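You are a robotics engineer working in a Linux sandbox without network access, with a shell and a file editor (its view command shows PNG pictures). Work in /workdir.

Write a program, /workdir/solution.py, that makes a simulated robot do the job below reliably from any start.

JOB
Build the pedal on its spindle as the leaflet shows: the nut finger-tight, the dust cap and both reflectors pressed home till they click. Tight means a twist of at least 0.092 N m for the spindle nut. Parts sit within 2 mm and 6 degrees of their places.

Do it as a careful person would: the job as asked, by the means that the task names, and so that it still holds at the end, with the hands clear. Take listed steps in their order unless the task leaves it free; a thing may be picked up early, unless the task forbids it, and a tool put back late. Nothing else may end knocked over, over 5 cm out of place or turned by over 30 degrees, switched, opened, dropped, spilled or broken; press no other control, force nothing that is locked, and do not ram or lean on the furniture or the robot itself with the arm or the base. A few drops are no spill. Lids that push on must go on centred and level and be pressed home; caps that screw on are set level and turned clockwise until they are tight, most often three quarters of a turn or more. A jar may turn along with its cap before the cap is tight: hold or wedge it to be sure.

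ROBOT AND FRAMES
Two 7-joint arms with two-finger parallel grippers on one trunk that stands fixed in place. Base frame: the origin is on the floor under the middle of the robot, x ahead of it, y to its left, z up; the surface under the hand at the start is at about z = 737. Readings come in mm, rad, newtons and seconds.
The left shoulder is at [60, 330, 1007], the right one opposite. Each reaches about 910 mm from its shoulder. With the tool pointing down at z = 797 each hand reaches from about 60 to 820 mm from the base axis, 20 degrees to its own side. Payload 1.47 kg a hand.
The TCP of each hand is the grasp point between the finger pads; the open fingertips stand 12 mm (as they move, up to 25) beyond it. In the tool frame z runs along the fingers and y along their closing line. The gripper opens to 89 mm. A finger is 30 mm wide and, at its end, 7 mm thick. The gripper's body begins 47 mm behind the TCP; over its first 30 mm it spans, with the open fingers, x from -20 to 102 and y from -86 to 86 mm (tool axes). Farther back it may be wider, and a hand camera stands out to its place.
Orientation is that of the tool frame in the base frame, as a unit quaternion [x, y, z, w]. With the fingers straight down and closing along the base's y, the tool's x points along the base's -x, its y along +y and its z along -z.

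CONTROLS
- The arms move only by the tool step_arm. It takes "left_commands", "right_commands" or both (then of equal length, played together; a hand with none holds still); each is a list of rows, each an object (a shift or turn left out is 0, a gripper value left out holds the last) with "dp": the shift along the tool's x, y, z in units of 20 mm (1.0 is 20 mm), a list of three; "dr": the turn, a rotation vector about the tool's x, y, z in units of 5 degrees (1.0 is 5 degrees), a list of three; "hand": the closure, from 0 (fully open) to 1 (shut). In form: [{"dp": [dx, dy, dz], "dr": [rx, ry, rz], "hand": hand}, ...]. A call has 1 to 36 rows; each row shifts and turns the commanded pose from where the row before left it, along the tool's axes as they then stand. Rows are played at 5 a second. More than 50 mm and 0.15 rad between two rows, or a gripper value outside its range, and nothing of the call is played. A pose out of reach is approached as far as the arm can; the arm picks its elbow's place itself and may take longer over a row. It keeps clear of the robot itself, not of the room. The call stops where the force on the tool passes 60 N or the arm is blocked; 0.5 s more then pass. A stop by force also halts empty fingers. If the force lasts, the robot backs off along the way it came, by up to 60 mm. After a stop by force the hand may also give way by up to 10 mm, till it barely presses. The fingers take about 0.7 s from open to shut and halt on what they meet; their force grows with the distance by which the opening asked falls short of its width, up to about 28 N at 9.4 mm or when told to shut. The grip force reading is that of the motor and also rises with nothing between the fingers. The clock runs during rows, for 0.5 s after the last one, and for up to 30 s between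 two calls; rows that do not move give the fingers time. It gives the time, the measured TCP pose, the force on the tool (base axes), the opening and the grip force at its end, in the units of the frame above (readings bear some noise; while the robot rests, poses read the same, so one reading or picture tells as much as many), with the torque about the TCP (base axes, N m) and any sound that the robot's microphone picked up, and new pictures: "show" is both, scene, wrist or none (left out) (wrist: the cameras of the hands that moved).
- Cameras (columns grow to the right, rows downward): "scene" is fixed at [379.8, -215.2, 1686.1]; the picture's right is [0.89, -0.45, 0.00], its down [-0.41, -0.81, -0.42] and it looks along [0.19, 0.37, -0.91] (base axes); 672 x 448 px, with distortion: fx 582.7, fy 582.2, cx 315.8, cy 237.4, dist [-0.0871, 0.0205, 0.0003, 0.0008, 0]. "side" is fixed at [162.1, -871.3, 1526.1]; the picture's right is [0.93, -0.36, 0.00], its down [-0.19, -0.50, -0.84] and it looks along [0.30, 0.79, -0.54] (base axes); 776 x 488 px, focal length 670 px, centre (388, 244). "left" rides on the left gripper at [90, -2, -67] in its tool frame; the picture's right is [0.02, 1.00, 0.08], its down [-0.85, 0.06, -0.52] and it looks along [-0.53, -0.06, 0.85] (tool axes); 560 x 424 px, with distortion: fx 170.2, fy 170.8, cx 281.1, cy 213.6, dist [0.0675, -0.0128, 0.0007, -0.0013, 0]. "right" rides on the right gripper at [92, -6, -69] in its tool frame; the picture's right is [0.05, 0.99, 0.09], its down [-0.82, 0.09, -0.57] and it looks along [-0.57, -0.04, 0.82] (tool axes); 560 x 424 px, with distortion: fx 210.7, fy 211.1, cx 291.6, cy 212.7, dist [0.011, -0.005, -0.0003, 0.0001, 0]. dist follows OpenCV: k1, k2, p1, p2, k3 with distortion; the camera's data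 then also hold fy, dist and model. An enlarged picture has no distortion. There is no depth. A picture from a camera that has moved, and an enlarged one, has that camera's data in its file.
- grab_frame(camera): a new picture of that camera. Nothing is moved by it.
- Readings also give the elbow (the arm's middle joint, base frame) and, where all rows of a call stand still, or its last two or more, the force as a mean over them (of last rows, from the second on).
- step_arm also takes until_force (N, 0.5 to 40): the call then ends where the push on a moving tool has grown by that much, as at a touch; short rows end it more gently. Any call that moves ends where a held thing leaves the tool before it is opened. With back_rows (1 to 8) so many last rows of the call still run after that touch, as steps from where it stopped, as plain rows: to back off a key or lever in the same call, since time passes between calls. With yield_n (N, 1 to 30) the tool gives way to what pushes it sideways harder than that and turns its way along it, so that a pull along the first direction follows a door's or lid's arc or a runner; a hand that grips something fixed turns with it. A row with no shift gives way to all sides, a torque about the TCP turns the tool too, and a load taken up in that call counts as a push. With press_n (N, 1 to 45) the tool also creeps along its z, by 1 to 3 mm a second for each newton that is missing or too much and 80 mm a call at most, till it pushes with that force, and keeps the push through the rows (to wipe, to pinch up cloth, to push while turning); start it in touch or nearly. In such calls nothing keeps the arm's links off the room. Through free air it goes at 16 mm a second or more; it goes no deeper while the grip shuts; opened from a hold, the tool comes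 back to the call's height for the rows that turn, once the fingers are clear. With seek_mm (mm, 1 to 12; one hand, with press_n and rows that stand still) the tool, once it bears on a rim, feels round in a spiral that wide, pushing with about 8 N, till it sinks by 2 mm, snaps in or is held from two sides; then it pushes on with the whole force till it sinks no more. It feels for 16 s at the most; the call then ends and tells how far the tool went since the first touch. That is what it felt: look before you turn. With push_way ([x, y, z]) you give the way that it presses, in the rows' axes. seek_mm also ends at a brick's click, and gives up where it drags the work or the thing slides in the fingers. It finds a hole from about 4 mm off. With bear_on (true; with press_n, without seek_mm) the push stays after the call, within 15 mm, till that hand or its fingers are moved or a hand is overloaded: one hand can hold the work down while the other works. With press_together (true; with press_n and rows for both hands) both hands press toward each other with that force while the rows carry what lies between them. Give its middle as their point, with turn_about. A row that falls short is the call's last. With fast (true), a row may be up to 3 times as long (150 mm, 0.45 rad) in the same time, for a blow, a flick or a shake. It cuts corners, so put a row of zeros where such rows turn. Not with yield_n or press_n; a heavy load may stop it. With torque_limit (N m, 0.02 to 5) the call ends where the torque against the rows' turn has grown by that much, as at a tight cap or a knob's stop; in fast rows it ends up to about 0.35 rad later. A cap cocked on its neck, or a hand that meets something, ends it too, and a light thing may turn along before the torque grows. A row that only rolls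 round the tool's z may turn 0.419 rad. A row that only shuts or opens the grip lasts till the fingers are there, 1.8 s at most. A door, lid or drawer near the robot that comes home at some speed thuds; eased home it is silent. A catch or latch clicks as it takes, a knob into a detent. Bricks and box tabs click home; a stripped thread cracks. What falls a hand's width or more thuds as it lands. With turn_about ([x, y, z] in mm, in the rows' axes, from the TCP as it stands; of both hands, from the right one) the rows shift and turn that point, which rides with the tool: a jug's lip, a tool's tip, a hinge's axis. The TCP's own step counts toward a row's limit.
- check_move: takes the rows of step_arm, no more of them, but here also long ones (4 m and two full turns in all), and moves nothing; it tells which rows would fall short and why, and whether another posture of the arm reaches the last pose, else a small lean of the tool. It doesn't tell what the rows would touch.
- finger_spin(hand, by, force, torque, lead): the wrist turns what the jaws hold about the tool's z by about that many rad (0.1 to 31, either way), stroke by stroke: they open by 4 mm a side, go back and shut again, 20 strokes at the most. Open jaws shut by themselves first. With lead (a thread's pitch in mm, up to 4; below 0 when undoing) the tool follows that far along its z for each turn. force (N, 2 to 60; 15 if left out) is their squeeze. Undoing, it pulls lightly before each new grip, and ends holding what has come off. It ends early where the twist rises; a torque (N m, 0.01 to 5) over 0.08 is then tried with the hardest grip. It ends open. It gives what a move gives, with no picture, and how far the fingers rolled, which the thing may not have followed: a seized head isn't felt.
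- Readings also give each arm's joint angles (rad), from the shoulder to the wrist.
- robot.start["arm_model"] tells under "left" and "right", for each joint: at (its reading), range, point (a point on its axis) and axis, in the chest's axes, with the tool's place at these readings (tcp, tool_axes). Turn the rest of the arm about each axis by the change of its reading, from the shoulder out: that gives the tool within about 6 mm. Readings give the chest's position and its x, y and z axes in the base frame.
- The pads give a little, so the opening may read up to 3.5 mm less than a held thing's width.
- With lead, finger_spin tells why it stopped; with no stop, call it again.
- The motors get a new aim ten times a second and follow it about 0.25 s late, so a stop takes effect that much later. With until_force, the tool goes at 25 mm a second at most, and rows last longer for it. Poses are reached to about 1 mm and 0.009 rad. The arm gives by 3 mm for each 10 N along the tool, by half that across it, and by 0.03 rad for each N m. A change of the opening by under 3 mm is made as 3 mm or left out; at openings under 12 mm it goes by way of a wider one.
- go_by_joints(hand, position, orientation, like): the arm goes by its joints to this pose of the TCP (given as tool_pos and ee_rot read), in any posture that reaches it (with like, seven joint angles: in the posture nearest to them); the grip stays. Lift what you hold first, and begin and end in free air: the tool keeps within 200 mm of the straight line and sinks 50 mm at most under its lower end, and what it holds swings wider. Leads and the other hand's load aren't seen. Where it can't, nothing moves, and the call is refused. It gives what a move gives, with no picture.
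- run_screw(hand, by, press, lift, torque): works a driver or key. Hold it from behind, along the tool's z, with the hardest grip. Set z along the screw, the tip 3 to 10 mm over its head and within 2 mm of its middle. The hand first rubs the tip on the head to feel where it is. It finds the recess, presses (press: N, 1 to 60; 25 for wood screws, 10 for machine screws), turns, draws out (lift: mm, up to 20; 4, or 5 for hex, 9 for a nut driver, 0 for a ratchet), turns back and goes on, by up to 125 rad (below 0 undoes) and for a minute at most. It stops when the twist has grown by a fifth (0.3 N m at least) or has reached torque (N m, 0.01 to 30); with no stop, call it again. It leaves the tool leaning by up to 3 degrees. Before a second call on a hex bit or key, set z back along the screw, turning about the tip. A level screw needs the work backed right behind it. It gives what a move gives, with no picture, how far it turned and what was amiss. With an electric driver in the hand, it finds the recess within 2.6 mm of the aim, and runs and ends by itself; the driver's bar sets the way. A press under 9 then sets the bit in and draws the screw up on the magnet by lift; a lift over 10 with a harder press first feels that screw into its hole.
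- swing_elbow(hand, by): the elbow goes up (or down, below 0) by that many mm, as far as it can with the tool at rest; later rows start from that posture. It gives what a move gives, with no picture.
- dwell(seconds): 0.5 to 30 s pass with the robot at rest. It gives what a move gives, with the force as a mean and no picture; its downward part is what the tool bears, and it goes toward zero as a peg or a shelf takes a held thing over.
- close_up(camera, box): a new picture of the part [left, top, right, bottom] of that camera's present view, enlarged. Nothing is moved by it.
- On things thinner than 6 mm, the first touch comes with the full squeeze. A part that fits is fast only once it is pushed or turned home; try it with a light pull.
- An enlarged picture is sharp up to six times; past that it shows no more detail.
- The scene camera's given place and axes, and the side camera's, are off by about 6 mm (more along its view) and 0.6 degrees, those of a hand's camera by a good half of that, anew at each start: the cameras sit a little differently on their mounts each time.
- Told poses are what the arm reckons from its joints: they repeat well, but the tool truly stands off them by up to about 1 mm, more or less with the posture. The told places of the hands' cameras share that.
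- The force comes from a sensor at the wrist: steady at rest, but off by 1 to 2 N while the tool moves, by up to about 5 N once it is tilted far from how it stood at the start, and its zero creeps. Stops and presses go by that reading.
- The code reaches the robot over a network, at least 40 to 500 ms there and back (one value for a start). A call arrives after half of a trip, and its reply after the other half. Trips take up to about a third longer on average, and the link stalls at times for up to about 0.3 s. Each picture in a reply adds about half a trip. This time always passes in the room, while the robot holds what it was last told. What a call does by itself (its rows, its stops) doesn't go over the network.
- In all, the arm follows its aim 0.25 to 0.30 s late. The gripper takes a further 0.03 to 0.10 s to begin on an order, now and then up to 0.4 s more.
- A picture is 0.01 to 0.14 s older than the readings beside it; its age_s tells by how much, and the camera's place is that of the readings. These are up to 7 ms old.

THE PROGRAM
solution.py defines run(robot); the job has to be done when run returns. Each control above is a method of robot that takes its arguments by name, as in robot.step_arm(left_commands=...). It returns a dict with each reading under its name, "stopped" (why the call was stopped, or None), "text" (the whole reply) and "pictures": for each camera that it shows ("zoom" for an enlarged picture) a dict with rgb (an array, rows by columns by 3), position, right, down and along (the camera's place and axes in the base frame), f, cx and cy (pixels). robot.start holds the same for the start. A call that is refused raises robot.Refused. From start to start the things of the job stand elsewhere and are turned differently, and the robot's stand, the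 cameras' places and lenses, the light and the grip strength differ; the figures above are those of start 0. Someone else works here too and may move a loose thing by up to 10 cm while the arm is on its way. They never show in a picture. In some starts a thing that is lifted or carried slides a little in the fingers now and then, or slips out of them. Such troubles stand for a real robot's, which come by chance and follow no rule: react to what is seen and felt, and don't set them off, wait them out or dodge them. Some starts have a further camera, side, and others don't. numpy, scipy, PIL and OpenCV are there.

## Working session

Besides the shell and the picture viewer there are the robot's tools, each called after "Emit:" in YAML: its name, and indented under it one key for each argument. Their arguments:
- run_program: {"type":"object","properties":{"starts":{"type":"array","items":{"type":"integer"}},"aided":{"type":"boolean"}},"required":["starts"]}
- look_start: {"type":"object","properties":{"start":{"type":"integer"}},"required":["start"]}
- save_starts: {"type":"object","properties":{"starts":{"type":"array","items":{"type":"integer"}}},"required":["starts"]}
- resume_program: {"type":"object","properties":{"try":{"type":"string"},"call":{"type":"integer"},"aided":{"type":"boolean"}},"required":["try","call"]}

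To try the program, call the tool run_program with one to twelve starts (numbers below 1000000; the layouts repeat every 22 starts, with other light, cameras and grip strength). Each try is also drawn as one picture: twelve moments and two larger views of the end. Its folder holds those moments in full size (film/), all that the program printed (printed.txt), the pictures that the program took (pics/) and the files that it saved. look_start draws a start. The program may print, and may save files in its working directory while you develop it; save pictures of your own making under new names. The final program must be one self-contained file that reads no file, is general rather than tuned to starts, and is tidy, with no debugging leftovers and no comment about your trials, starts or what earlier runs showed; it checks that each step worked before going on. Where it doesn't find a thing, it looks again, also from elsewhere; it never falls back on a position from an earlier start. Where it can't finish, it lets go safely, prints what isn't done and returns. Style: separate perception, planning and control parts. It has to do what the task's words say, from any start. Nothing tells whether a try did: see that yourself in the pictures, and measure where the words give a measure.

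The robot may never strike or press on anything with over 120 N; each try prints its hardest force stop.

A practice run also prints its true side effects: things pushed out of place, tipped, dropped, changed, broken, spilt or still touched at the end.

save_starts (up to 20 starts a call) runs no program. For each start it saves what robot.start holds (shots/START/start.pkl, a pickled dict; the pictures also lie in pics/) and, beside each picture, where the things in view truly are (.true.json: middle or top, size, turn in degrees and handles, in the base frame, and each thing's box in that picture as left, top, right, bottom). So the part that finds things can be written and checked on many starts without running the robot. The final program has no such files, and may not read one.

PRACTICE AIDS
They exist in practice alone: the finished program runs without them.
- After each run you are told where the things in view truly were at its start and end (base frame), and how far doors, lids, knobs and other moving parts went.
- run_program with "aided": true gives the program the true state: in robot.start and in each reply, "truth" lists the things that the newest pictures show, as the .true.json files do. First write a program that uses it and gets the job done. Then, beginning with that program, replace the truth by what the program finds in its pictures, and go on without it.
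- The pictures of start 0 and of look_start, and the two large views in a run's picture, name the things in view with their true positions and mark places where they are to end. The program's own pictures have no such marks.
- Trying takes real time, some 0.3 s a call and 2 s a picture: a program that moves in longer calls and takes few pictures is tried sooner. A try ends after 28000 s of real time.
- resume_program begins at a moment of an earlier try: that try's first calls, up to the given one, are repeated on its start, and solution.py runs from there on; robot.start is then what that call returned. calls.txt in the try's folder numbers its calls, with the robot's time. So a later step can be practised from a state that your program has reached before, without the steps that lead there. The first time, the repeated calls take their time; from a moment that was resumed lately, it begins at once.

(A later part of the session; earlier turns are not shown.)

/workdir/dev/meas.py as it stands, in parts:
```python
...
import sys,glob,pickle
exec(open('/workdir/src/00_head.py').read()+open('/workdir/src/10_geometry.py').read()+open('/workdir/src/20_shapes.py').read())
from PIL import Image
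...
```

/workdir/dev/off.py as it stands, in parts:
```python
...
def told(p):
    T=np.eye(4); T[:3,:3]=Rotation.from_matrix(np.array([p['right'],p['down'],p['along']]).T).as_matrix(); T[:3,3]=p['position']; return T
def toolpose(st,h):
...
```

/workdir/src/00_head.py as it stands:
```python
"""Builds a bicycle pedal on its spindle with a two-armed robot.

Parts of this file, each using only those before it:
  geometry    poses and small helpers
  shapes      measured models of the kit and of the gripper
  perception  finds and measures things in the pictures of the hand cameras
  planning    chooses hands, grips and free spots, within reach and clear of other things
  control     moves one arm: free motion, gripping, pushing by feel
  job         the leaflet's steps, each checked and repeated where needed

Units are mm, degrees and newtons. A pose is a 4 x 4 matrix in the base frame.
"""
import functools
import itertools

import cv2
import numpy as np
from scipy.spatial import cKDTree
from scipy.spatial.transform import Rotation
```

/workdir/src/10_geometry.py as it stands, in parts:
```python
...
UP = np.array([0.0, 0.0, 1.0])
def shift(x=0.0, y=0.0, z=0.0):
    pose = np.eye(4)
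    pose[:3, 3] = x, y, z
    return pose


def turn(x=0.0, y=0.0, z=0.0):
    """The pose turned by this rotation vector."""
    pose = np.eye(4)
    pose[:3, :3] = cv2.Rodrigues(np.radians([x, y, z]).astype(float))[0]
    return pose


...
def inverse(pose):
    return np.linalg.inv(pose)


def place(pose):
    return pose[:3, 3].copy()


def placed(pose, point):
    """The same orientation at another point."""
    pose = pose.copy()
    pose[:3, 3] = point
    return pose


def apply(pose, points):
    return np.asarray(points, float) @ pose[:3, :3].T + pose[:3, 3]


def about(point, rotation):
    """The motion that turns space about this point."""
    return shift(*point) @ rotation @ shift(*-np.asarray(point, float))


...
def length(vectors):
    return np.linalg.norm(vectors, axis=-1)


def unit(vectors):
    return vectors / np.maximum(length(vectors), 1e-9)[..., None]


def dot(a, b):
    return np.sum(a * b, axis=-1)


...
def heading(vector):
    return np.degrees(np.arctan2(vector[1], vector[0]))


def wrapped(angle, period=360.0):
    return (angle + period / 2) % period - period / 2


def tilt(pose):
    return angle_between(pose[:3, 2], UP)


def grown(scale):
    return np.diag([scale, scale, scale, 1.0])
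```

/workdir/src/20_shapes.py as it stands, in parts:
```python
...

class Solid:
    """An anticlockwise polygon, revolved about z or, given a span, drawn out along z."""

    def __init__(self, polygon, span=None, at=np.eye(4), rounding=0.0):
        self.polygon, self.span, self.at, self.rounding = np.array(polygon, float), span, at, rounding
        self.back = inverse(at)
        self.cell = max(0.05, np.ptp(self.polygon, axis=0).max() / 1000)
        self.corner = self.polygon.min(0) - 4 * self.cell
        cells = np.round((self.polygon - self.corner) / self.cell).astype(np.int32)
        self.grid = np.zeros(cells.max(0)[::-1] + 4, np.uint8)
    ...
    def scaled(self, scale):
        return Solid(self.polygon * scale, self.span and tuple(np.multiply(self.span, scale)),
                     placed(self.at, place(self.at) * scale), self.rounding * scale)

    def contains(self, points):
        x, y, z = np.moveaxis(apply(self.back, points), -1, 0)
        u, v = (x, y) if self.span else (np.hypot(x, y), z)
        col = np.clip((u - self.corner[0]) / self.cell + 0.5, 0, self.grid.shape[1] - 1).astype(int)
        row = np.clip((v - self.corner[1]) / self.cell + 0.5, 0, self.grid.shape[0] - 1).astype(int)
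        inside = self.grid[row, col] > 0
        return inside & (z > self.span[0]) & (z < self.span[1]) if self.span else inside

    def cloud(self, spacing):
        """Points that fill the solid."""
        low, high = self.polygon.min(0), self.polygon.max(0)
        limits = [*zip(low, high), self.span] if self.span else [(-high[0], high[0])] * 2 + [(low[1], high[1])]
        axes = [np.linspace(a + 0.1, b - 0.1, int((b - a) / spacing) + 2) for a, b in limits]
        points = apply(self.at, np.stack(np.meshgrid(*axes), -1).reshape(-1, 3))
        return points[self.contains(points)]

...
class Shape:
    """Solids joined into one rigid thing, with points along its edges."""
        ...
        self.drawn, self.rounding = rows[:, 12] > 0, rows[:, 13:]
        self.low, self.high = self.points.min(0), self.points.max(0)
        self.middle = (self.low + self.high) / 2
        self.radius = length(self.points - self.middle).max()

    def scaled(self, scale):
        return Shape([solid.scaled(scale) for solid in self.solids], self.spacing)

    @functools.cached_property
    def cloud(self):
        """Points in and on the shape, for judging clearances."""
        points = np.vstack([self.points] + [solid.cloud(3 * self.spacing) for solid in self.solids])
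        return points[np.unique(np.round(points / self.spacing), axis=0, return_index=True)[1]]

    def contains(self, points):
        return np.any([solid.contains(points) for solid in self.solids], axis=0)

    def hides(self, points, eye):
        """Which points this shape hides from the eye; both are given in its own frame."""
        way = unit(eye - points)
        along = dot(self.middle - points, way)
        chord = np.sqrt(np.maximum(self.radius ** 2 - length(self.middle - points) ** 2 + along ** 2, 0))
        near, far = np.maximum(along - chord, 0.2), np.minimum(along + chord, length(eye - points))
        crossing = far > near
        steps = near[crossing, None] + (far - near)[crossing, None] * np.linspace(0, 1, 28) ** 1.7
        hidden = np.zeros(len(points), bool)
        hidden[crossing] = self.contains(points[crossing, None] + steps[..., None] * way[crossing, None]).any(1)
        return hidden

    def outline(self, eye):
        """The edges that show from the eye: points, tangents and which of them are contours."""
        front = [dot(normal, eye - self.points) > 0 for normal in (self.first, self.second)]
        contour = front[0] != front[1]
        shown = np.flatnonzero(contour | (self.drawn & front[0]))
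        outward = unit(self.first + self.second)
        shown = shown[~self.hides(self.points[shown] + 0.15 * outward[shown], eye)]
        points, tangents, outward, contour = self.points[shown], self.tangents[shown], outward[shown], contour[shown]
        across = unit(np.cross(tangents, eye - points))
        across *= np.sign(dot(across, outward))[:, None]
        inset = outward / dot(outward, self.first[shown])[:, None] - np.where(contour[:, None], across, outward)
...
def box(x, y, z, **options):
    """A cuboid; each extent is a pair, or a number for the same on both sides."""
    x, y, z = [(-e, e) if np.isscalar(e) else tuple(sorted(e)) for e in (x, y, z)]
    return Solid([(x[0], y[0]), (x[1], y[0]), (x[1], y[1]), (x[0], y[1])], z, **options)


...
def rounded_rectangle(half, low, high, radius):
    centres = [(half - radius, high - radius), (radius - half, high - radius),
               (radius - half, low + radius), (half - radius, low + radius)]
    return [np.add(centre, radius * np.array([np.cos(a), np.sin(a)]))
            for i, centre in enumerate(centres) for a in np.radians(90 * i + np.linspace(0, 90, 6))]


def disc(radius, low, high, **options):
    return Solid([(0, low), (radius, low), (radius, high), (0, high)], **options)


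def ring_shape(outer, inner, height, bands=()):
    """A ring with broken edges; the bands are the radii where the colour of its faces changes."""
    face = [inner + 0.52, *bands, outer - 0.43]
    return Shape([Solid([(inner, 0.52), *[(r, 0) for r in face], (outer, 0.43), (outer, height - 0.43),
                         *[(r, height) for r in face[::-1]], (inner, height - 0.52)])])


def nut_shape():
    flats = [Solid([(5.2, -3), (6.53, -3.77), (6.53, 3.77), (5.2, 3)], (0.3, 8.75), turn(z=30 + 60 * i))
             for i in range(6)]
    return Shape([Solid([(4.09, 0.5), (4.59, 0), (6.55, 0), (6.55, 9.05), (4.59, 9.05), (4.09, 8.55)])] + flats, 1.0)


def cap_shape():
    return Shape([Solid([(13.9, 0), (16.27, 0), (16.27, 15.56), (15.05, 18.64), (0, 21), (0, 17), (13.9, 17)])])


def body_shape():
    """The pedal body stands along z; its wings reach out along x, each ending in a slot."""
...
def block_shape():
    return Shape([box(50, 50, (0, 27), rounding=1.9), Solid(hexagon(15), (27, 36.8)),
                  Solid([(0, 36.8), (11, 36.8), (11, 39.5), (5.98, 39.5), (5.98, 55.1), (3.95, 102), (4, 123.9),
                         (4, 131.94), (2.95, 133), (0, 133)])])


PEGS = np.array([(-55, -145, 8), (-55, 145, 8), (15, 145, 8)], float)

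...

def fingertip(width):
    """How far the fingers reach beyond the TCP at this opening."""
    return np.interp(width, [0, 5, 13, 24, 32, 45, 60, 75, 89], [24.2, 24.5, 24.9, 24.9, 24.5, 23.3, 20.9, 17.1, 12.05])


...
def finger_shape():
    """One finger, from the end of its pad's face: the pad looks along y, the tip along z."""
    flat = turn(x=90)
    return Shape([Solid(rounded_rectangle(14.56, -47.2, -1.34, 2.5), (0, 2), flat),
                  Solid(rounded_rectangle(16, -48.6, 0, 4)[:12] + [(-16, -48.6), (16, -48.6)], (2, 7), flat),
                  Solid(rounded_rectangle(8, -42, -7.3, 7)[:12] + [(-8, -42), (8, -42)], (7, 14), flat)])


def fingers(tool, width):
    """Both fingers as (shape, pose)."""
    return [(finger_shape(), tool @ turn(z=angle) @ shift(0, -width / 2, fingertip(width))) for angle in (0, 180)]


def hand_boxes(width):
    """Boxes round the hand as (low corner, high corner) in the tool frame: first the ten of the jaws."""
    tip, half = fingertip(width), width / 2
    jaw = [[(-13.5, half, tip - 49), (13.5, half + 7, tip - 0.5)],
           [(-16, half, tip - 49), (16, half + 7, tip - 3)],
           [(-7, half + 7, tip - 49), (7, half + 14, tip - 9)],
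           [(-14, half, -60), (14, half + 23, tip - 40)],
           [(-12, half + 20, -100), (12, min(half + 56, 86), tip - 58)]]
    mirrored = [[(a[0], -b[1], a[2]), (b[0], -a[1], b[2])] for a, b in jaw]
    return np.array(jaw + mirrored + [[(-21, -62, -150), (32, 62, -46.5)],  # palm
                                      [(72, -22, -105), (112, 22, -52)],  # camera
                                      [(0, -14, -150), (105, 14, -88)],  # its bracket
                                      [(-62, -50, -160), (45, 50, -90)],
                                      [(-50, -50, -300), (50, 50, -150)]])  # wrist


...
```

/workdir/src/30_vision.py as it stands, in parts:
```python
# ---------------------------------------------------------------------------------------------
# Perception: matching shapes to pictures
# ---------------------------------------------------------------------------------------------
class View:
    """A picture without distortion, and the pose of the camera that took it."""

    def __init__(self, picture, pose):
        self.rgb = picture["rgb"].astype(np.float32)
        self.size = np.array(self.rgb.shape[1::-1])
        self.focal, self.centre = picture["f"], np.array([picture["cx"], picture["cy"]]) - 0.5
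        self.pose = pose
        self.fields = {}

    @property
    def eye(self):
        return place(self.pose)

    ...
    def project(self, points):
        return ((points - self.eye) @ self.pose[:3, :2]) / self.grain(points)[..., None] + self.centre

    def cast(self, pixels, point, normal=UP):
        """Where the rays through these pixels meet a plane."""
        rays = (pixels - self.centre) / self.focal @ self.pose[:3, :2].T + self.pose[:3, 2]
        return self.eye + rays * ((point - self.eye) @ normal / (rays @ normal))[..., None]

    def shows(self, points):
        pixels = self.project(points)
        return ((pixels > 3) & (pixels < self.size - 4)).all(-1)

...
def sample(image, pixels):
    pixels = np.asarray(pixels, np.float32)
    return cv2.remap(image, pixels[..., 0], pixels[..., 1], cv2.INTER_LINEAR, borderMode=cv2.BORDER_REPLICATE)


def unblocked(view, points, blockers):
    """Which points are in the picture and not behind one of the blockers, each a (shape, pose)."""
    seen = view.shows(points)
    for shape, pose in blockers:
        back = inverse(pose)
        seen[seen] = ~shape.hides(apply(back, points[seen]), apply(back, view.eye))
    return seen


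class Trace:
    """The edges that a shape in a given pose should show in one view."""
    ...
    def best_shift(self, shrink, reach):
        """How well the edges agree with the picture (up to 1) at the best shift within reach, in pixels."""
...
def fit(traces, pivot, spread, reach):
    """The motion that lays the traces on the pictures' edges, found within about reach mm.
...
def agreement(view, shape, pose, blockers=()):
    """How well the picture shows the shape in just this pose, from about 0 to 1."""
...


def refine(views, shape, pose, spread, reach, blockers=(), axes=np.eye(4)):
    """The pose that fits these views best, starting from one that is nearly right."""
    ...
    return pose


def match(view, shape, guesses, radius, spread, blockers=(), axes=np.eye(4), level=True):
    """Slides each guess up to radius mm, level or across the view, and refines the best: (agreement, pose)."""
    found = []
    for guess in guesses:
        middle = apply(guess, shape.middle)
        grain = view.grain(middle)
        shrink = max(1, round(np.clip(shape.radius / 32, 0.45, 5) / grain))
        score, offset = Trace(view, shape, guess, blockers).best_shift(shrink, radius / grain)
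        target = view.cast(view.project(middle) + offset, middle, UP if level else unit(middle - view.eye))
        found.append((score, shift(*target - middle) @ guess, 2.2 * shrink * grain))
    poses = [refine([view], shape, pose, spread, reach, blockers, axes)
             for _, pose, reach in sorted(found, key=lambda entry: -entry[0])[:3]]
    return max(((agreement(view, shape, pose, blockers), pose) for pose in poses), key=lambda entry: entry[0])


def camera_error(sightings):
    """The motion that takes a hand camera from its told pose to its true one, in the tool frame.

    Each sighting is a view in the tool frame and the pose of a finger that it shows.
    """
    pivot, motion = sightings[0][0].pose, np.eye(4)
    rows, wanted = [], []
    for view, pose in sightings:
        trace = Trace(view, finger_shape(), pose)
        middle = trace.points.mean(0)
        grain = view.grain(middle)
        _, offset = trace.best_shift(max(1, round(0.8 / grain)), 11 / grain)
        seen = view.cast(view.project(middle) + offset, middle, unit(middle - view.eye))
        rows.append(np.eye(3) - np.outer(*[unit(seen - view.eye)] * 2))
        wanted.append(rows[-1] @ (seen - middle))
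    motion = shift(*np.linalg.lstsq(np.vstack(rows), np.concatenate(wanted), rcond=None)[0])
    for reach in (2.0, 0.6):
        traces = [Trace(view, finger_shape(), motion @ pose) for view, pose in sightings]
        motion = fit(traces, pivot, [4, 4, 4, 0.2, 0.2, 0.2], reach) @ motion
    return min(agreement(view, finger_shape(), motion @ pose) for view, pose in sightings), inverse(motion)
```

View /tmp/m1.png

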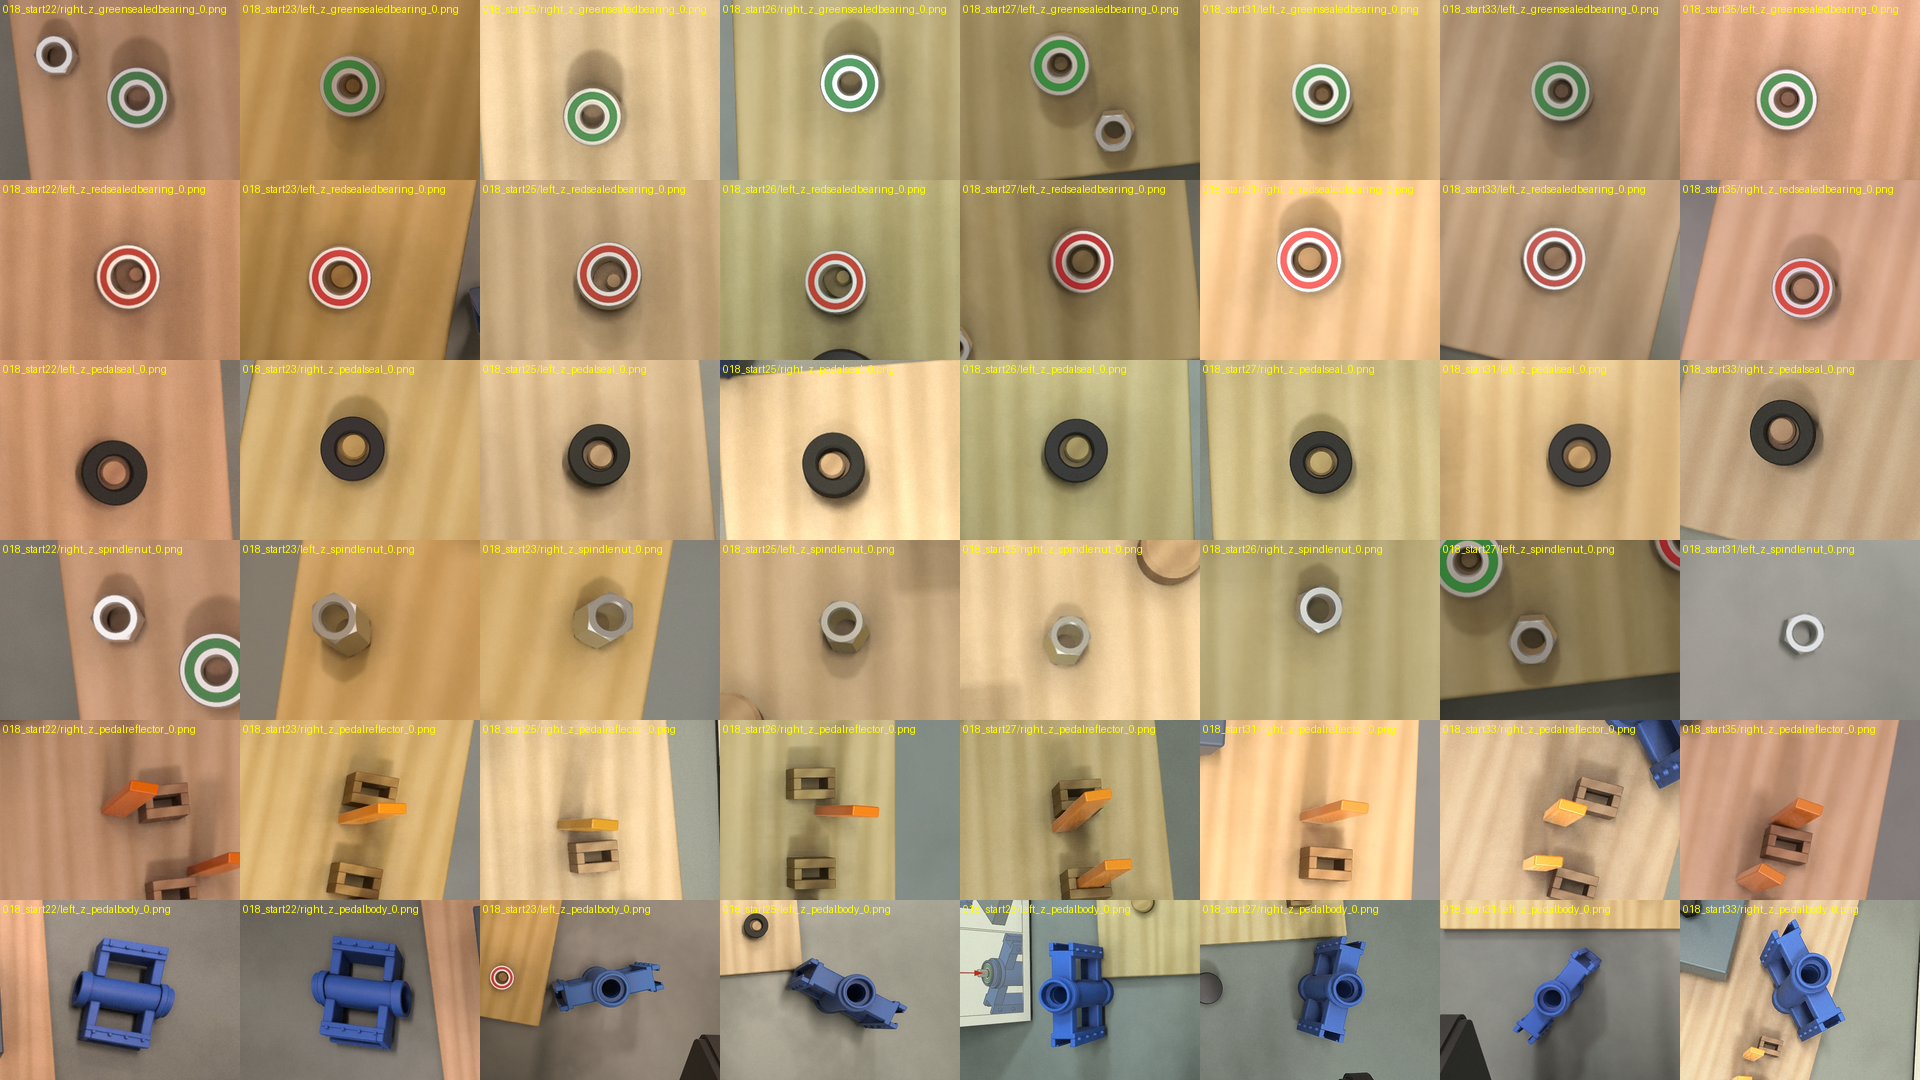

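```bash
cd /workdir && python3 - <<'E'
import re
s=open('src/20_shapes.py').read()
a=s.index('PEGS = np.array'); b=s.index('def fingertip')
s=s[:a]+'''def fitting_shapes():
    """The pegs, the stand and the holders on the board, in the block's frame."""
    pegs = [[disc(9, 0, 8, at=shift(*peg)), disc(3, 8, 14, at=shift(*peg))] for peg in PEGS]
    holders = [[box(12, 8, (0, 14), at=shift(105, y))] for y in (-105, -150)]
    return [Shape(solids) for solids in pegs + [[disc(11.5, 0, 6, at=shift(105, 115))]] + holders]


def board_shape():
    return Shape([box((-100, 160), 190, (-12, 0))])


def leaflet_shape():
    """The largest sheet: it faces along -x and leans back from its foot on the y axis."""
    return Shape([box((0, 1), 220, (0, 335), at=turn(y=35))])


'''+s[b:]
s=s.replace('''class Solid:
''','''PEGS = np.array([(-55, -145), (-55, 145), (15, 145)], float)
SPINDLE_TIP = 133.0


class Solid:
''',1)
s=s.replace('''        points = np.vstack([self.points] + [solid.cloud(3 * self.spacing) for solid in self.solids])
        return points[np.unique(np.round(points / self.spacing), axis=0, return_index=True)[1]]
''','''        return np.vstack([self.points] + [solid.cloud(self.spacing) for solid in self.solids])
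''')
a=s.index('def hand_boxes')
s=s[:a]+'''@functools.cache
def hand_shapes(width):
    """Boxes round the hand behind its fingers, in the tool frame."""
    tip, half = fingertip(width), width / 2
    boxes = [box((-21, 32), 62, (-110, -46.5)),  # palm
             box((-62, 45), 50, (-110, -90)),
             box((72, 112), 22, (-105, -52)),  # camera
             box((32, 72), 14, (-110, -88))]  # its bracket
    for k in (-1, 1):  # the fingers' links
        boxes += [box(14, (k * half, k * (half + 23)), (-60, tip - 40)),
                  box(12, (k * (half + 20), k * min(half + 56, 86)), (-100, tip - 58))]
    return [Shape([solid], 22.0) for solid in boxes]


@functools.cache
def hand_points(width):
    """Points that stand for the fingers, and points for the rest of the hand, in the tool frame."""
    plate = rounded_rectangle(16, -48, 0, 4)[:12] + list(itertools.product((-6, 0, 6), (0,)))
    plate += list(itertools.product(np.linspace(-16, 16, 6), np.linspace(-11, -46, 6)))
    back = [(0, -7.3)] + list(itertools.product((-7, 0, 7), np.linspace(-11, -39, 5)))
    finger = [(x, y, z) for x, z in plate for y in (0, -7)] + [(x, -14, z) for x, z in back]
    return (np.vstack([apply(pose, finger) for _, pose in fingers(np.eye(4), width)]),
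            np.vstack([shape.solids[0].cloud(shape.spacing) for shape in hand_shapes(width)]))
'''
open('src/20_shapes.py','w').write(s)
s=open('src/30_vision.py').read()
s=s.replace('''    """A picture without distortion, and the pose of the camera that took it."""

    def __init__(self, picture, pose):''','''    """A picture without distortion, the pose of its camera, and the (shape, pose) of each finger in it."""

    def __init__(self, picture, pose, blockers=()):''')
s=s.replace('''        self.pose = pose
        self.fields''','''        self.pose, self.blockers = pose, list(blockers)
        self.fields''')
s=s.replace('''def unblocked(view, points, blockers):''','''def unblocked(view, points, blockers=()):''')
s=s.replace('''    for shape, pose in blockers:
        back''','''    for shape, pose in [*view.blockers, *blockers]:
        back''')
s=s.replace('''    pivot, motion = sightings[0][0].pose, np.eye(4)
    rows, wanted = [], []
''','''    rows, wanted = [], []
''').replace("motion = fit(traces, pivot, [4, 4, 4","motion = fit(traces, traces[0].view.pose, [4, 4, 4")
open('src/30_vision.py','w').write(s.rstrip('\n')+'\n')
E
cat > src/25_kit.py <<'E'


# ---------------------------------------------------------------------------------------------
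# The kit and the scene
# ---------------------------------------------------------------------------------------------

def spins(step, span=360):
    return [turn(z=angle) for angle in np.arange(0, span, step)]


@dataclass(eq=False)
class Hold:
    """Where the pads may touch a part: on a line between two heights, closing across it at these headings."""
    heights: tuple
    width: float
    headings: tuple = (0,)
    gap: float = 4.0  # between each open finger and the part
    cost: float = 0.0


@dataclass(eq=False)
class Seat:
    """Where a part belongs. Heights are those of the part's foot above its home."""
    home: np.ndarray  # its pose in the frame of the block, or of the body
    mouth: float  # where it meets the spindle, the neck or the slot
    caught: float  # below this it stays on when let go
    release: tuple  # where the fingers are to let go, the better first
    force: float  # the hardest push that it gets
    opening: float  # of the fingers that push it
    on_body: bool = False
    clicks: bool = False


@dataclass(eq=False)
class Part:
    name: str
    paint: str
    shape: Shape
    symmetries: list  # the turns that leave it the same
    rests: list  # the ways in which it can lie, as turns
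    holds: list
    seat: Seat
    pose: np.ndarray = None  # None while it is lost
    mounted: bool = False  # on its seat, though perhaps not home
    locked: bool = False  # has clicked, or is tight

    @property
    def round(self):
        return len(self.symmetries) > 6

    @property
    def middle(self):
        return apply(self.pose, self.shape.middle)

    def resting(self, rotation, point):
        """Its pose when it lies this way round, with its middle over this point of the ground."""
        x, y, _ = apply(rotation, self.shape.middle)
        return shift(*point - np.array([x, y, apply(rotation, self.shape.points)[:, 2].min()])) @ rotation

    def squared(self, pose, tolerance):
        """The pose, with a lean within the tolerance put down to the error of measuring."""
        lean, level = wrapped(tilt(pose), 90), unit(np.cross(UP, pose[:3, 2]))
        if abs(lean) < tolerance:
            pose = about(apply(pose, self.shape.middle), turn(*-lean * level)) @ pose
        if self.round and 15 < tilt(pose) < 165:
            pose = pose @ turn(z=wrapped(heading(level @ pose[:3, :3]) - 90, 15))
        return pose


def kit(s):
    """The parts at scale s, in the leaflet's order."""
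    def hold(low, high, width, *more, **options):
        return Hold((low * s, high * s), width * s, *more, **options)

    def seat(home, mouth, caught, release, force, opening, across=0.0, **options):
        return Seat(shift(across * s, 0, home * s), (mouth - home) * s, (caught - home) * s,
                    tuple((height - home) * s for height in release), force, opening * s, **options)

    def lying(step, span=360, roll=0):
        return [spin @ turn(x=90) @ turn(z=roll) for spin in spins(step, span)]

    def ring(name, paint, outer, inner, height, bands, home):
        return Part(name, paint, ring_shape(outer, inner, height, bands).scaled(s), spins(15), [np.eye(4)],
                    [hold(0.4, height - 0.4, 2 * outer)], home)

    def reflector(name, across):
        ends = [np.eye(4), about((0, 0, 26.15 * s), turn(x=180))]
        return Part(name, "orange", Shape([box(2.3, 6.45, (0, 52.3), rounding=0.4)], 1.0).scaled(s),
                    [end @ spin for end in ends for spin in spins(180)],
                    spins(15, 180) + lying(10, 180, 90) + lying(10, 180),
                    [hold(42, 52, 4.6, (90,)), hold(42, 50, 12.9, cost=3)],
                    seat(17.9, 70.07, 58, (32,), 20, 0, across, on_body=True, clicks=True))

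    return [ring("seal", "black", 12.05, 6.15, 4.1, (), seat(39.5, SPINDLE_TIP, 120, (39.5, 100), 38, 13.8)),
            ring("red bearing", "red", 12.04, 6.2, 6, (8.12, 10.58),
                 seat(43.6, SPINDLE_TIP, 120, (43.6, 100), 38, 13.8)),
            Part("body", "blue", body_shape().scaled(s), spins(180),
                 spins(10, 180) + lying(10) + [spin @ turn(x=180) for spin in spins(10, 180)],
                 [hold(70.5, 77, 31.9, (0, 30, 60, 90, 120, 150)), hold(33, 49, 27.2, (83.5, 90, 96.5), 2.4, 1)],
                 seat(40.5, SPINDLE_TIP, 70, (40.5,), 30, 13.8)),
            ring("green bearing", "green", 11.05, 4.18, 7, (6.47, 9.36),
                 seat(115.6, SPINDLE_TIP, 130.5, (129,), 38, 11)),
            Part("nut", "steel", nut_shape().scaled(s), spins(60), spins(15, 60) + lying(15, 180),
                 [hold(1, 8.5, 13.06)], seat(122.9, SPINDLE_TIP, 132, (130.5,), 8, 0)),
            Part("dust cap", "black", cap_shape().scaled(s), spins(15), [np.eye(4), turn(x=180)] + lying(15),
                 [hold(3, 15.5, 32.5)], seat(77, 82.3, 80.5, (78,), 44, 0, on_body=True, clicks=True)),
            reflector("first reflector", 42), reflector("second reflector", -42)]


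class Scene:
    """Where the things on the table are, as far as known."""

    def __init__(self, block, scale):
        self.block, self.scale, self.leaflet = block, scale, None
        self.block_shape, self.board_shape = block_shape().scaled(scale), board_shape().scaled(scale)
        self.fittings = [shape.scaled(scale) for shape in fitting_shapes()]
        self.leaflet_shape = leaflet_shape()
        self.parts = kit(scale)
        self.body, self.nut = self.parts[2], self.parts[4]

    @property
    def table(self):
        return self.block[2, 3] + self.board_shape.low[2]

    def home(self, part):
        return (self.body.pose if part.seat.on_body else self.block) @ part.seat.home

    def over_board(self, point):
        return self.board_shape.contains(apply(inverse(self.block), point) * [1, 1, 0] - UP)

    def ground(self, point):
        """The point of the table, the board, the block or a peg that lies under this one."""
        local = apply(inverse(self.block), point)[:2] / self.scale
        height = 27 if abs(local).max() < 50 else 8 if length(PEGS - local).min() < 8 else 0
        return np.array([*point[:2], self.block[2, 3] + height * self.scale if self.over_board(point) else self.table])

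    def standing(self, *without):
        """The (shape, pose) of all that stands on the board or beside it."""
        return ([(shape, self.block) for shape in [self.block_shape, *self.fittings] if shape not in without]
                + [(part.shape, part.pose) for part in self.parts if part.pose is not None and part not in without])

    def things(self, *without):
        leaflet = [] if self.leaflet is None else [(self.leaflet_shape, self.leaflet)]
        return [(self.board_shape, self.block)] + leaflet + self.standing(*without)

    def move(self, motion, everything):
        """Moves the board with what is on it, or the whole scene where only the frame of measuring has changed."""
        for part in self.parts:
            if part.pose is not None and (everything or self.over_board(part.middle)):
                part.pose = motion @ part.pose
        if everything and self.leaflet is not None:
            self.leaflet = motion @ self.leaflet
        self.block = motion @ self.block
E
cat > src/35_perception.py <<'E'


def measure(views, shape, guesses, radius, spread, blockers=()):
    """Finds the shape in each of two views and fits it to both: (the poorer agreement, pose)."""
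    found = [match(view, shape, guesses, radius, spread, blockers, level=False) for view in views]
    ways = [unit(apply(pose, shape.middle) - view.eye) for view, (_, pose) in zip(views, found)]
    across = [np.eye(3) - np.outer(way, way) for way in ways]
    middle = np.linalg.lstsq(sum(across), sum(a @ view.eye for a, view in zip(across, views)), rcond=None)[0]
    best = best_of(found)[1]
    poses = [refine(views, shape, pose, spread, 1.5, blockers)
             for pose in (shift(*middle - apply(best, shape.middle)) @ best, best)]
    return best_of((min(agreement(view, shape, pose, blockers) for view in views), pose) for pose in poses)


# ---------------------------------------------------------------------------------------------
# Perception: cameras, and finding things on the table
# ---------------------------------------------------------------------------------------------

SEEN = 0.3  # the agreement from which a shape counts as seen where it is expected
FOUND = 0.4  # the same for a search of the whole table
PAINTS = {"blue": (-1, 0, 1), "orange": (1, 0, -1), "red": (1, -1.6, 0.6), "green": (-1, 1.6, -0.6),
          "black": (-0.3, -0.4, -0.3)}  # weights of the logarithms of red, green and blue


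def picture_pose(picture):
    pose = shift(*picture["position"])
    pose[:3, :3] = Rotation.from_matrix(np.transpose([picture[k] for k in ("right", "down", "along")])).as_matrix()
    return pose


class Camera:
    """A hand's camera. Its mount is its pose in the tool frame."""

    def __init__(self, robot, side, tool):
        self.robot, self.side = robot, side
        self.lens = robot.grab_frame(camera=side)["pictures"][side]
        self.told = self.mount = inverse(tool) @ picture_pose(self.lens)
        self.calibrated = False

    def shoot(self, points):
        """An enlarged picture of these points of the tool frame, and the tool's pose according to it."""
        lens, local = self.lens, apply(inverse(self.mount), points)
        flat = np.clip(local[:, :2] / np.maximum(local[:, 2:], 1.0), -1.7, 1.7)
        square = np.minimum(dot(flat, flat), 3.0)[:, None]
        k1, k2 = lens.get("dist", (0, 0))[:2]
        pixels = flat * (1 + k1 * square + k2 * square ** 2) * lens["f"] + [lens["cx"], lens["cy"]]
        size = np.array(lens["rgb"].shape[1::-1])
        low, high = np.clip([pixels.min(0), pixels.max(0)], 0, size)
        extent = size * max(1 / 6, *(high - low) / size)
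        corner = np.clip((low + high - extent) / 2, 0, size - extent)
        frame = [int(round(value)) for value in (*corner, *corner + extent)]
        picture = self.robot.close_up(camera=self.side, box=frame)["pictures"]["zoom"]
        return picture, picture_pose(picture) @ inverse(self.told)

    def sight_fingers(self, width, which):
        """Sightings of some of the two fingers, for calibrating."""
        poses = [fingers(np.eye(4), width)[k][1] for k in which]
        picture, _ = self.shoot(np.vstack([around(apply(pose, finger_shape().points), 9) for pose in poses]))
        return [(View(picture, self.told), pose) for pose in poses]

    def calibrate(self, sightings):
        score, error = camera_error(sightings)
        if score > SEEN:
            self.mount, self.calibrated = error @ self.told, True


def around(points, margin):
    """Points that enclose these with a margin."""
    return (np.reshape(points, (-1, 1, 3)) + margin * np.vstack([np.eye(3), -np.eye(3)])).reshape(-1, 3)


def paint_map(view, paint):
    return np.log(view.rgb + 8) @ np.float32(PAINTS[paint])


def painted(view, part, pose, blockers=()):
    """Whether the red or green band that tells the three rings apart is as it should be for this part."""
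    if part.paint not in ("red", "green", "black"):
        return True
    points = apply(pose, part.shape.cloud)
    points = points[unblocked(view, points, blockers)]
    if len(points) < 8:
        return False
    redness = paint_map(view, "red")
    green, red = np.percentile(sample(redness, view.project(points)[None]), [8, 92]) - np.median(redness)
    return part.paint == ("black" if max(red, -green) < 0.3 else "red" if red > -green else "green")


class Overhead:
    """A view redrawn as a map of a level plane, with the parts hidden by known things marked."""

    def __init__(self, view, low, high, height, cell):
        xs, ys = np.meshgrid(*[np.arange(a, b, cell) for a, b in zip(low, high)])
        self.view, self.cell, self.points = view, cell, np.dstack([xs, ys, np.full(xs.shape, height)])
        self.pixels = view.project(self.points)
        blur = max(0.3, 0.4 * cell / np.median(view.grain(self.points)))
        self.tones = np.log(sample(cv2.GaussianBlur(view.rgb, (0, 0), blur), self.pixels) + 8)

    def blurred(self, image, size):
        return cv2.GaussianBlur(image, (0, 0), size / self.cell)

    def open_to_view(self, things):
        hidden = np.zeros(self.view.size[::-1], np.uint8)
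        for shape, pose in [*things, *self.view.blockers]:
            pixels = np.clip(self.view.project(around(apply(pose, shape.points), 2.5)), -1e4, 1e4)
            cv2.fillConvexPoly(hidden, cv2.convexHull(pixels.astype(np.int32)), 255)
        return (sample(hidden, self.pixels) == 0) & self.view.shows(self.points)

    @functools.cached_property
    def contrast(self):
        """The tones against those of the ground round about."""
        ground = cv2.medianBlur(np.uint8(70 * (self.tones - 2)), 2 * int(45 / self.cell) + 1)
        return self.tones - (np.float32(ground) / 70 + 2)

    def peaks(self, scores, count, apart):
        """The highest (score, point), keeping a distance from each other."""
        scores, found = scores.copy(), []
        while len(found) < count and scores.max() > 0:
            row, col = np.unravel_index(scores.argmax(), scores.shape)
            found.append((float(scores[row, col]), self.points[row, col]))
            cv2.circle(scores, (int(col), int(row)), int(apart / self.cell), 0, -1)
        return found

    def spots(self, part, things):
        """Places that look like the part in colour and size."""
        if part.paint == "steel":  # no colour of its own: edges in all directions
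            fine = self.blurred(self.tones, 0.7)
            slope = cv2.Scharr(fine, -1, 1, 0) + 1j * cv2.Scharr(fine, -1, 0, 1)
            field = (slope ** 2).sum(-1) * self.open_to_view(things)
            total, real, imaginary = [self.blurred(np.float32(f), 3.5) for f in (abs(field), field.real, field.imag)]
            scores = np.sqrt(np.maximum(total - np.hypot(real, imaginary), 0))
        else:
            likeness = self.contrast @ np.float32(PAINTS[part.paint])
            size = 2.5 if part.paint == "orange" else min(part.shape.radius / 2.2, 10)
            scores = self.blurred(likeness * self.open_to_view(things), size)
            window = np.ones((2 * int(2.5 * size / self.cell) + 1,) * 2, np.uint8)
            scores = np.minimum(scores, cv2.morphologyEx(scores, cv2.MORPH_TOPHAT, window))
        return self.peaks(scores, 6, max(12, 0.6 * part.shape.radius))


def block_spots(overhead):
    """Places where something blue-grey is ringed by wood."""
    blueness = overhead.blurred(overhead.tones @ np.float32(PAINTS["blue"]), 6)

    def ring(radius):
        return np.array([ndimage.shift(blueness, radius / overhead.cell * spin[:2, 0], order=0, mode="nearest")
                         for spin in spins(22.5)])
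    scores = np.percentile(ring(32), 25, axis=0) - np.percentile(ring(80), 75, axis=0)
    return [point for _, point in overhead.peaks(np.float32(scores * overhead.open_to_view([])), 3, 60)]


def block_guesses(point):
    return [shift(*point) @ spin @ grown(size) for spin in spins(6, 90) for size in (0.88, 0.93, 0.98, 1.03)]


def upright(pose, point):
    """The pose stood upright about one of its own points, without any growth."""
    return placed(turn(z=heading(pose[:3, 0])), apply(pose, point)) @ shift(*-np.asarray(point, float))


def board_side(view, block, scale):
    """The square block's pose, turned so that the board and its fittings lie as in the view."""
    shapes = [board_shape(), *fitting_shapes()[3:]]
    return best_of((sum(Trace(view, shape, block @ spin @ grown(scale)).best_shift(1, 4)[0] for shape in shapes),
                    block @ spin) for spin in spins(90))[1]


def find_leaflet(view, scene):
    """The pose of the sheet, from the step to white at its foot behind the board; None if there is none."""
    brightness = cv2.GaussianBlur(-paint_map(view, "black"), (0, 0), 1)
    depths, sides = np.arange(150, 380, 2.0), np.arange(-400, 401, 10.0)
    grid = np.dstack([*np.meshgrid(depths, sides), np.zeros((len(sides), len(depths)))])
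    found = []
    for angle in np.arange(-30, 31):
        frame = placed(scene.block, [*scene.block[:2, 3], scene.table]) @ turn(z=angle)
        points = apply(frame, grid)
        seen = view.shows(points) & ~scene.over_board(points - 10 * frame[:3, 0])
        step = ndimage.correlate1d(sample(brightness, view.project(points)), np.repeat([-1, 0, 1], [5, 1, 5]) / 5, 1)
        scores = ndimage.uniform_filter1d(np.where(seen, np.tanh(2 * step), 0.15), 41, 0, mode="constant")
        row, col = np.unravel_index(scores.argmax(), scores.shape)
        found.append((scores[row, col], frame @ shift(*grid[row, col])))
    score, pose = best_of(found)
    return pose if score > 0.25 else None


def resting_guesses(view, scene, part, point, rotations):
    """The part lying in each of these ways, so that its middle shows where this point does."""
    poses, pixel = [], view.project(point)
    for rotation in rotations:
        middle = point
        for _ in range(2):
            pose = part.resting(rotation, scene.ground(middle))
            middle = view.cast(pixel, apply(pose, part.shape.middle))
        poses.append(part.resting(rotation, scene.ground(middle)))
    return poses


def leads(overheads, scene, part):
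    """The places where the part is most likely to lie, by colour and by outline."""
    things = scene.things(*scene.fittings[:len(PEGS)] if part.round else ())[1:]
    found = []
    for overhead in overheads:
        view = overhead.view
        for strength, point in overhead.spots(part, things):
            found.append((strength, view, point))
    ranked = []
    for strength, view, point in sorted(found, key=lambda entry: -entry[0])[:10 if len(part.rests) < 30 else 4]:
        grain = view.grain(point)
        shrink = max(1, round(part.shape.radius / 32 / grain))
        outline = max(Trace(view, part.shape, guess).best_shift(shrink, 0.6 * part.shape.radius / grain)[0]
                      for guess in resting_guesses(view, scene, part, point, part.rests))
        ranked.append((outline * np.sqrt(strength), point))
    return [point for _, point in sorted(ranked, key=lambda entry: -entry[0])[:3]]


def recognise(view, scene, part, point):
    """The part's pose if it shows near this point, lying on any face or propped up; else None."""
    blockers, radius, spread = scene.standing(part), 6 + 0.6 * part.shape.radius, freedom(part, 5, 4)
    score, pose = match(view, part.shape, resting_guesses(view, scene, part, point, part.rests), radius, spread, blockers)
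    if part.round and score < 1.5 * FOUND:
        propped = [spin @ turn(x=lean) for spin in spins(30) for lean in (20, 40, 60, 80, 120, 140, 160)]
        other = match(view, part.shape, resting_guesses(view, scene, part, point, propped), radius, spread, blockers)
        score, pose = best_of([(score, pose), (other[0] - 0.08, other[1])])
    return part.squared(pose, 12) if score > FOUND and painted(view, part, pose, blockers) else None


def freedom(part, distance, angle):
    """The spread of a fit in which the part may move in any way that would show."""
    return [distance] * 3 + [angle] * 3


# ---------------------------------------------------------------------------------------------
# Perception: measuring from close by
# ---------------------------------------------------------------------------------------------

def measure_loose(views, scene, part):
    """Brings a loose part's pose up to date. Returns whether it is still where it was seen."""
    blockers, middle = scene.standing(part), part.middle
    guesses = [about(middle, turn(z=angle)) @ part.pose for angle in (0, -12, 12)[:1 if part.round else 3]]
    score, pose = measure(views, part.shape, guesses, 14, freedom(part, 4, 4), blockers)
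    if score < SEEN or not any(painted(view, part, pose, blockers) for view in views):
        return False
    pose = part.squared(pose, 3)
    offset = apply(pose, part.shape.middle) - middle
    if length(offset) < 8:
        scene.move(shift(*offset[:2]), everything=True)
    rise = apply(pose, part.shape.points)[:, 2].min() - scene.ground(middle + offset)[2]
    if abs(rise) < 5:
        scene.move(shift(z=rise), everything=True)
    part.pose = pose
    return True


def measure_fixture(views, scene):
    """Brings the poses of the block and of the body on it up to date. Returns whether they were seen."""
    shape, body, tip = scene.block_shape, scene.body, UP * SPINDLE_TIP * scene.scale
    score, pose = measure(views, shape, [scene.block], 14, [4, 4, 4, 0.6, 0.6, 2], scene.standing(shape))
    if score < SEEN:
        return False
    pose = upright(pose, tip)
    offset = place(pose) - place(scene.block)
    scene.move(shift(*offset), everything=length(offset) < 8)
    scene.move(pose @ inverse(scene.block), everything=False)
    if body.mounted:
        for angles in ((0,), range(0, 180, 8)):
            guesses = [body.pose @ turn(z=angle) for angle in angles]
            score, pose = measure(views, body.shape, guesses, 8, [2, 2, 4, 1, 1, 5], scene.standing(body))
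            if score > FOUND:
                break
        if score < SEEN:
            return False
        motion = upright(pose, UP * 0.9 * body.shape.high[2]) @ inverse(body.pose)
        for part in scene.parts:
            if part.mounted and (part is body or part.seat.on_body):
                part.pose = motion @ part.pose
    return True


def measure_mounted(views, scene, part):
    """Brings up to date the pose of a part that was let go on its seat. Returns whether it is still there."""
    home, blockers = scene.home(part), scene.standing(part)
    heights = np.arange(0, max(apply(inverse(home), place(part.pose))[2], 0) + 4, 4)
    turns = spins(15, 60) if part is scene.nut else [np.eye(4)]
    guesses = [home @ shift(z=height) @ spin for height in heights for spin in turns]
    score, pose = measure(views, part.shape, guesses, 3, [0.5, 0.5, 3, 3, 3, 6], blockers)
    if score < SEEN or length(apply(inverse(home), place(pose))[:2]) > 4:
        return False
    part.pose = pose
    return any(painted(view, part, pose, blockers) for view in views)


def measure_held(view, tool, part, expected, slack):
    """The held part's pose in the tool frame, or None. Slack is how far it may have slid up or down."""
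    pivot = UP * (fingertip(10) - 6)
    sideways = turn(z=heading(tool[:3, 1]) - 90)
    for angles, radius in (((0,), 2), (range(-48, 49, 8), 12)):
        guesses = [tool @ about(pivot, turn(y=angle)) @ expected for angle in angles]
        score, pose = match(view, part.shape, guesses, radius, [0.7, 0.5, slack, 0.5, 2, 0.5], axes=sideways)
        if score > FOUND:
            break
    return inverse(tool) @ pose if score > SEEN else None
E
python3 - <<'E'
s=open('/workdir/src/30_vision.py').read()
s=s.replace('''    return max(((agreement(view, shape, pose, blockers), pose) for pose in poses), key=lambda entry: entry[0])''','''    return best_of((agreement(view, shape, pose, blockers), pose) for pose in poses)''')
open('/workdir/src/30_vision.py','w').write(s)
s=open('/workdir/src/10_geometry.py').read().rstrip('\n')+'''


def best_of(entries):
    """The entry whose first item, its score, is the highest."""
    return max(entries, key=lambda entry: entry[0])
'''
open('/workdir/src/10_geometry.py','w').write(s)
s=open('/workdir/src/00_head.py').read()
s=s.replace('import itertools\n','import itertools\nfrom dataclasses import dataclass\n').replace('from scipy.spatial import cKDTree\n','from scipy import ndimage\n')
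open('/workdir/src/00_head.py','w').write(s)
E
grep -o "heard[^']*" runs/*/printed.txt | sort | uniq -c; grep -h -B1 -A3 "in reach" runs/*/printed.txt | cut -c1-300 | head
```

```text
      1 runs/013_start2/printed.txt:heard: thud
      1 runs/015_start2/printed.txt:heard: snap
{'stopped': None, 'text': 'left hand would fall short: row 1 (row 1: joint 7 at its end (1 is at the shoulder); short by 0.0 mm and 0.698 rad; another posture of the arm reaches the last pose)', 'left hand would fall short': 'row 1 (row 1: joint 7 at its end (1 is at the shoulder); short by 0.0 mm a
{'stopped': None, 'text': 'every row is in reach', 'every row is in reach': '', 'truth': [{'name': 'pedal seal', 'centre': [673.0, 143.0, 758.0], 'size': [24.0, 24.0, 4.0], 'yaw': 71.0, 'tilt': 0, 'foot_top_z': [756.0, 760.0]}, {'name': 'red sealed bearing', 'centre': [606.0, 143.0, 759.0], 'size': 
{'stopped': None, 'text': 'left hand would fall short: row 1 (row 1: the arm is stretched; short by 361.0 mm and 0.0 rad; no clear posture reaches the last pose from here)', 'left hand would fall short': 'row 1 (row 1: the arm is stretched; short by 361.0 mm and 0.0 rad; no clear posture reaches the
go left t 13.5 [638.5  -0.5 939.4] [-0.6 -0.9 -0.2] F [0.0, -0.1, -0.1] T [0.02, 0.01, 0.0] w 24.1 0.0 None ['left hand out of reach, approached as far as the arm can: row 8 (row 8: joint 7 at its end (1 is at the shoulder); short by 1.0 mm and 0.122 rad)', "left joints allow a turn about the tool's
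[-0.016, 1.367, 1.812, 0.946, -1.541, 1.885, -3.063]
```

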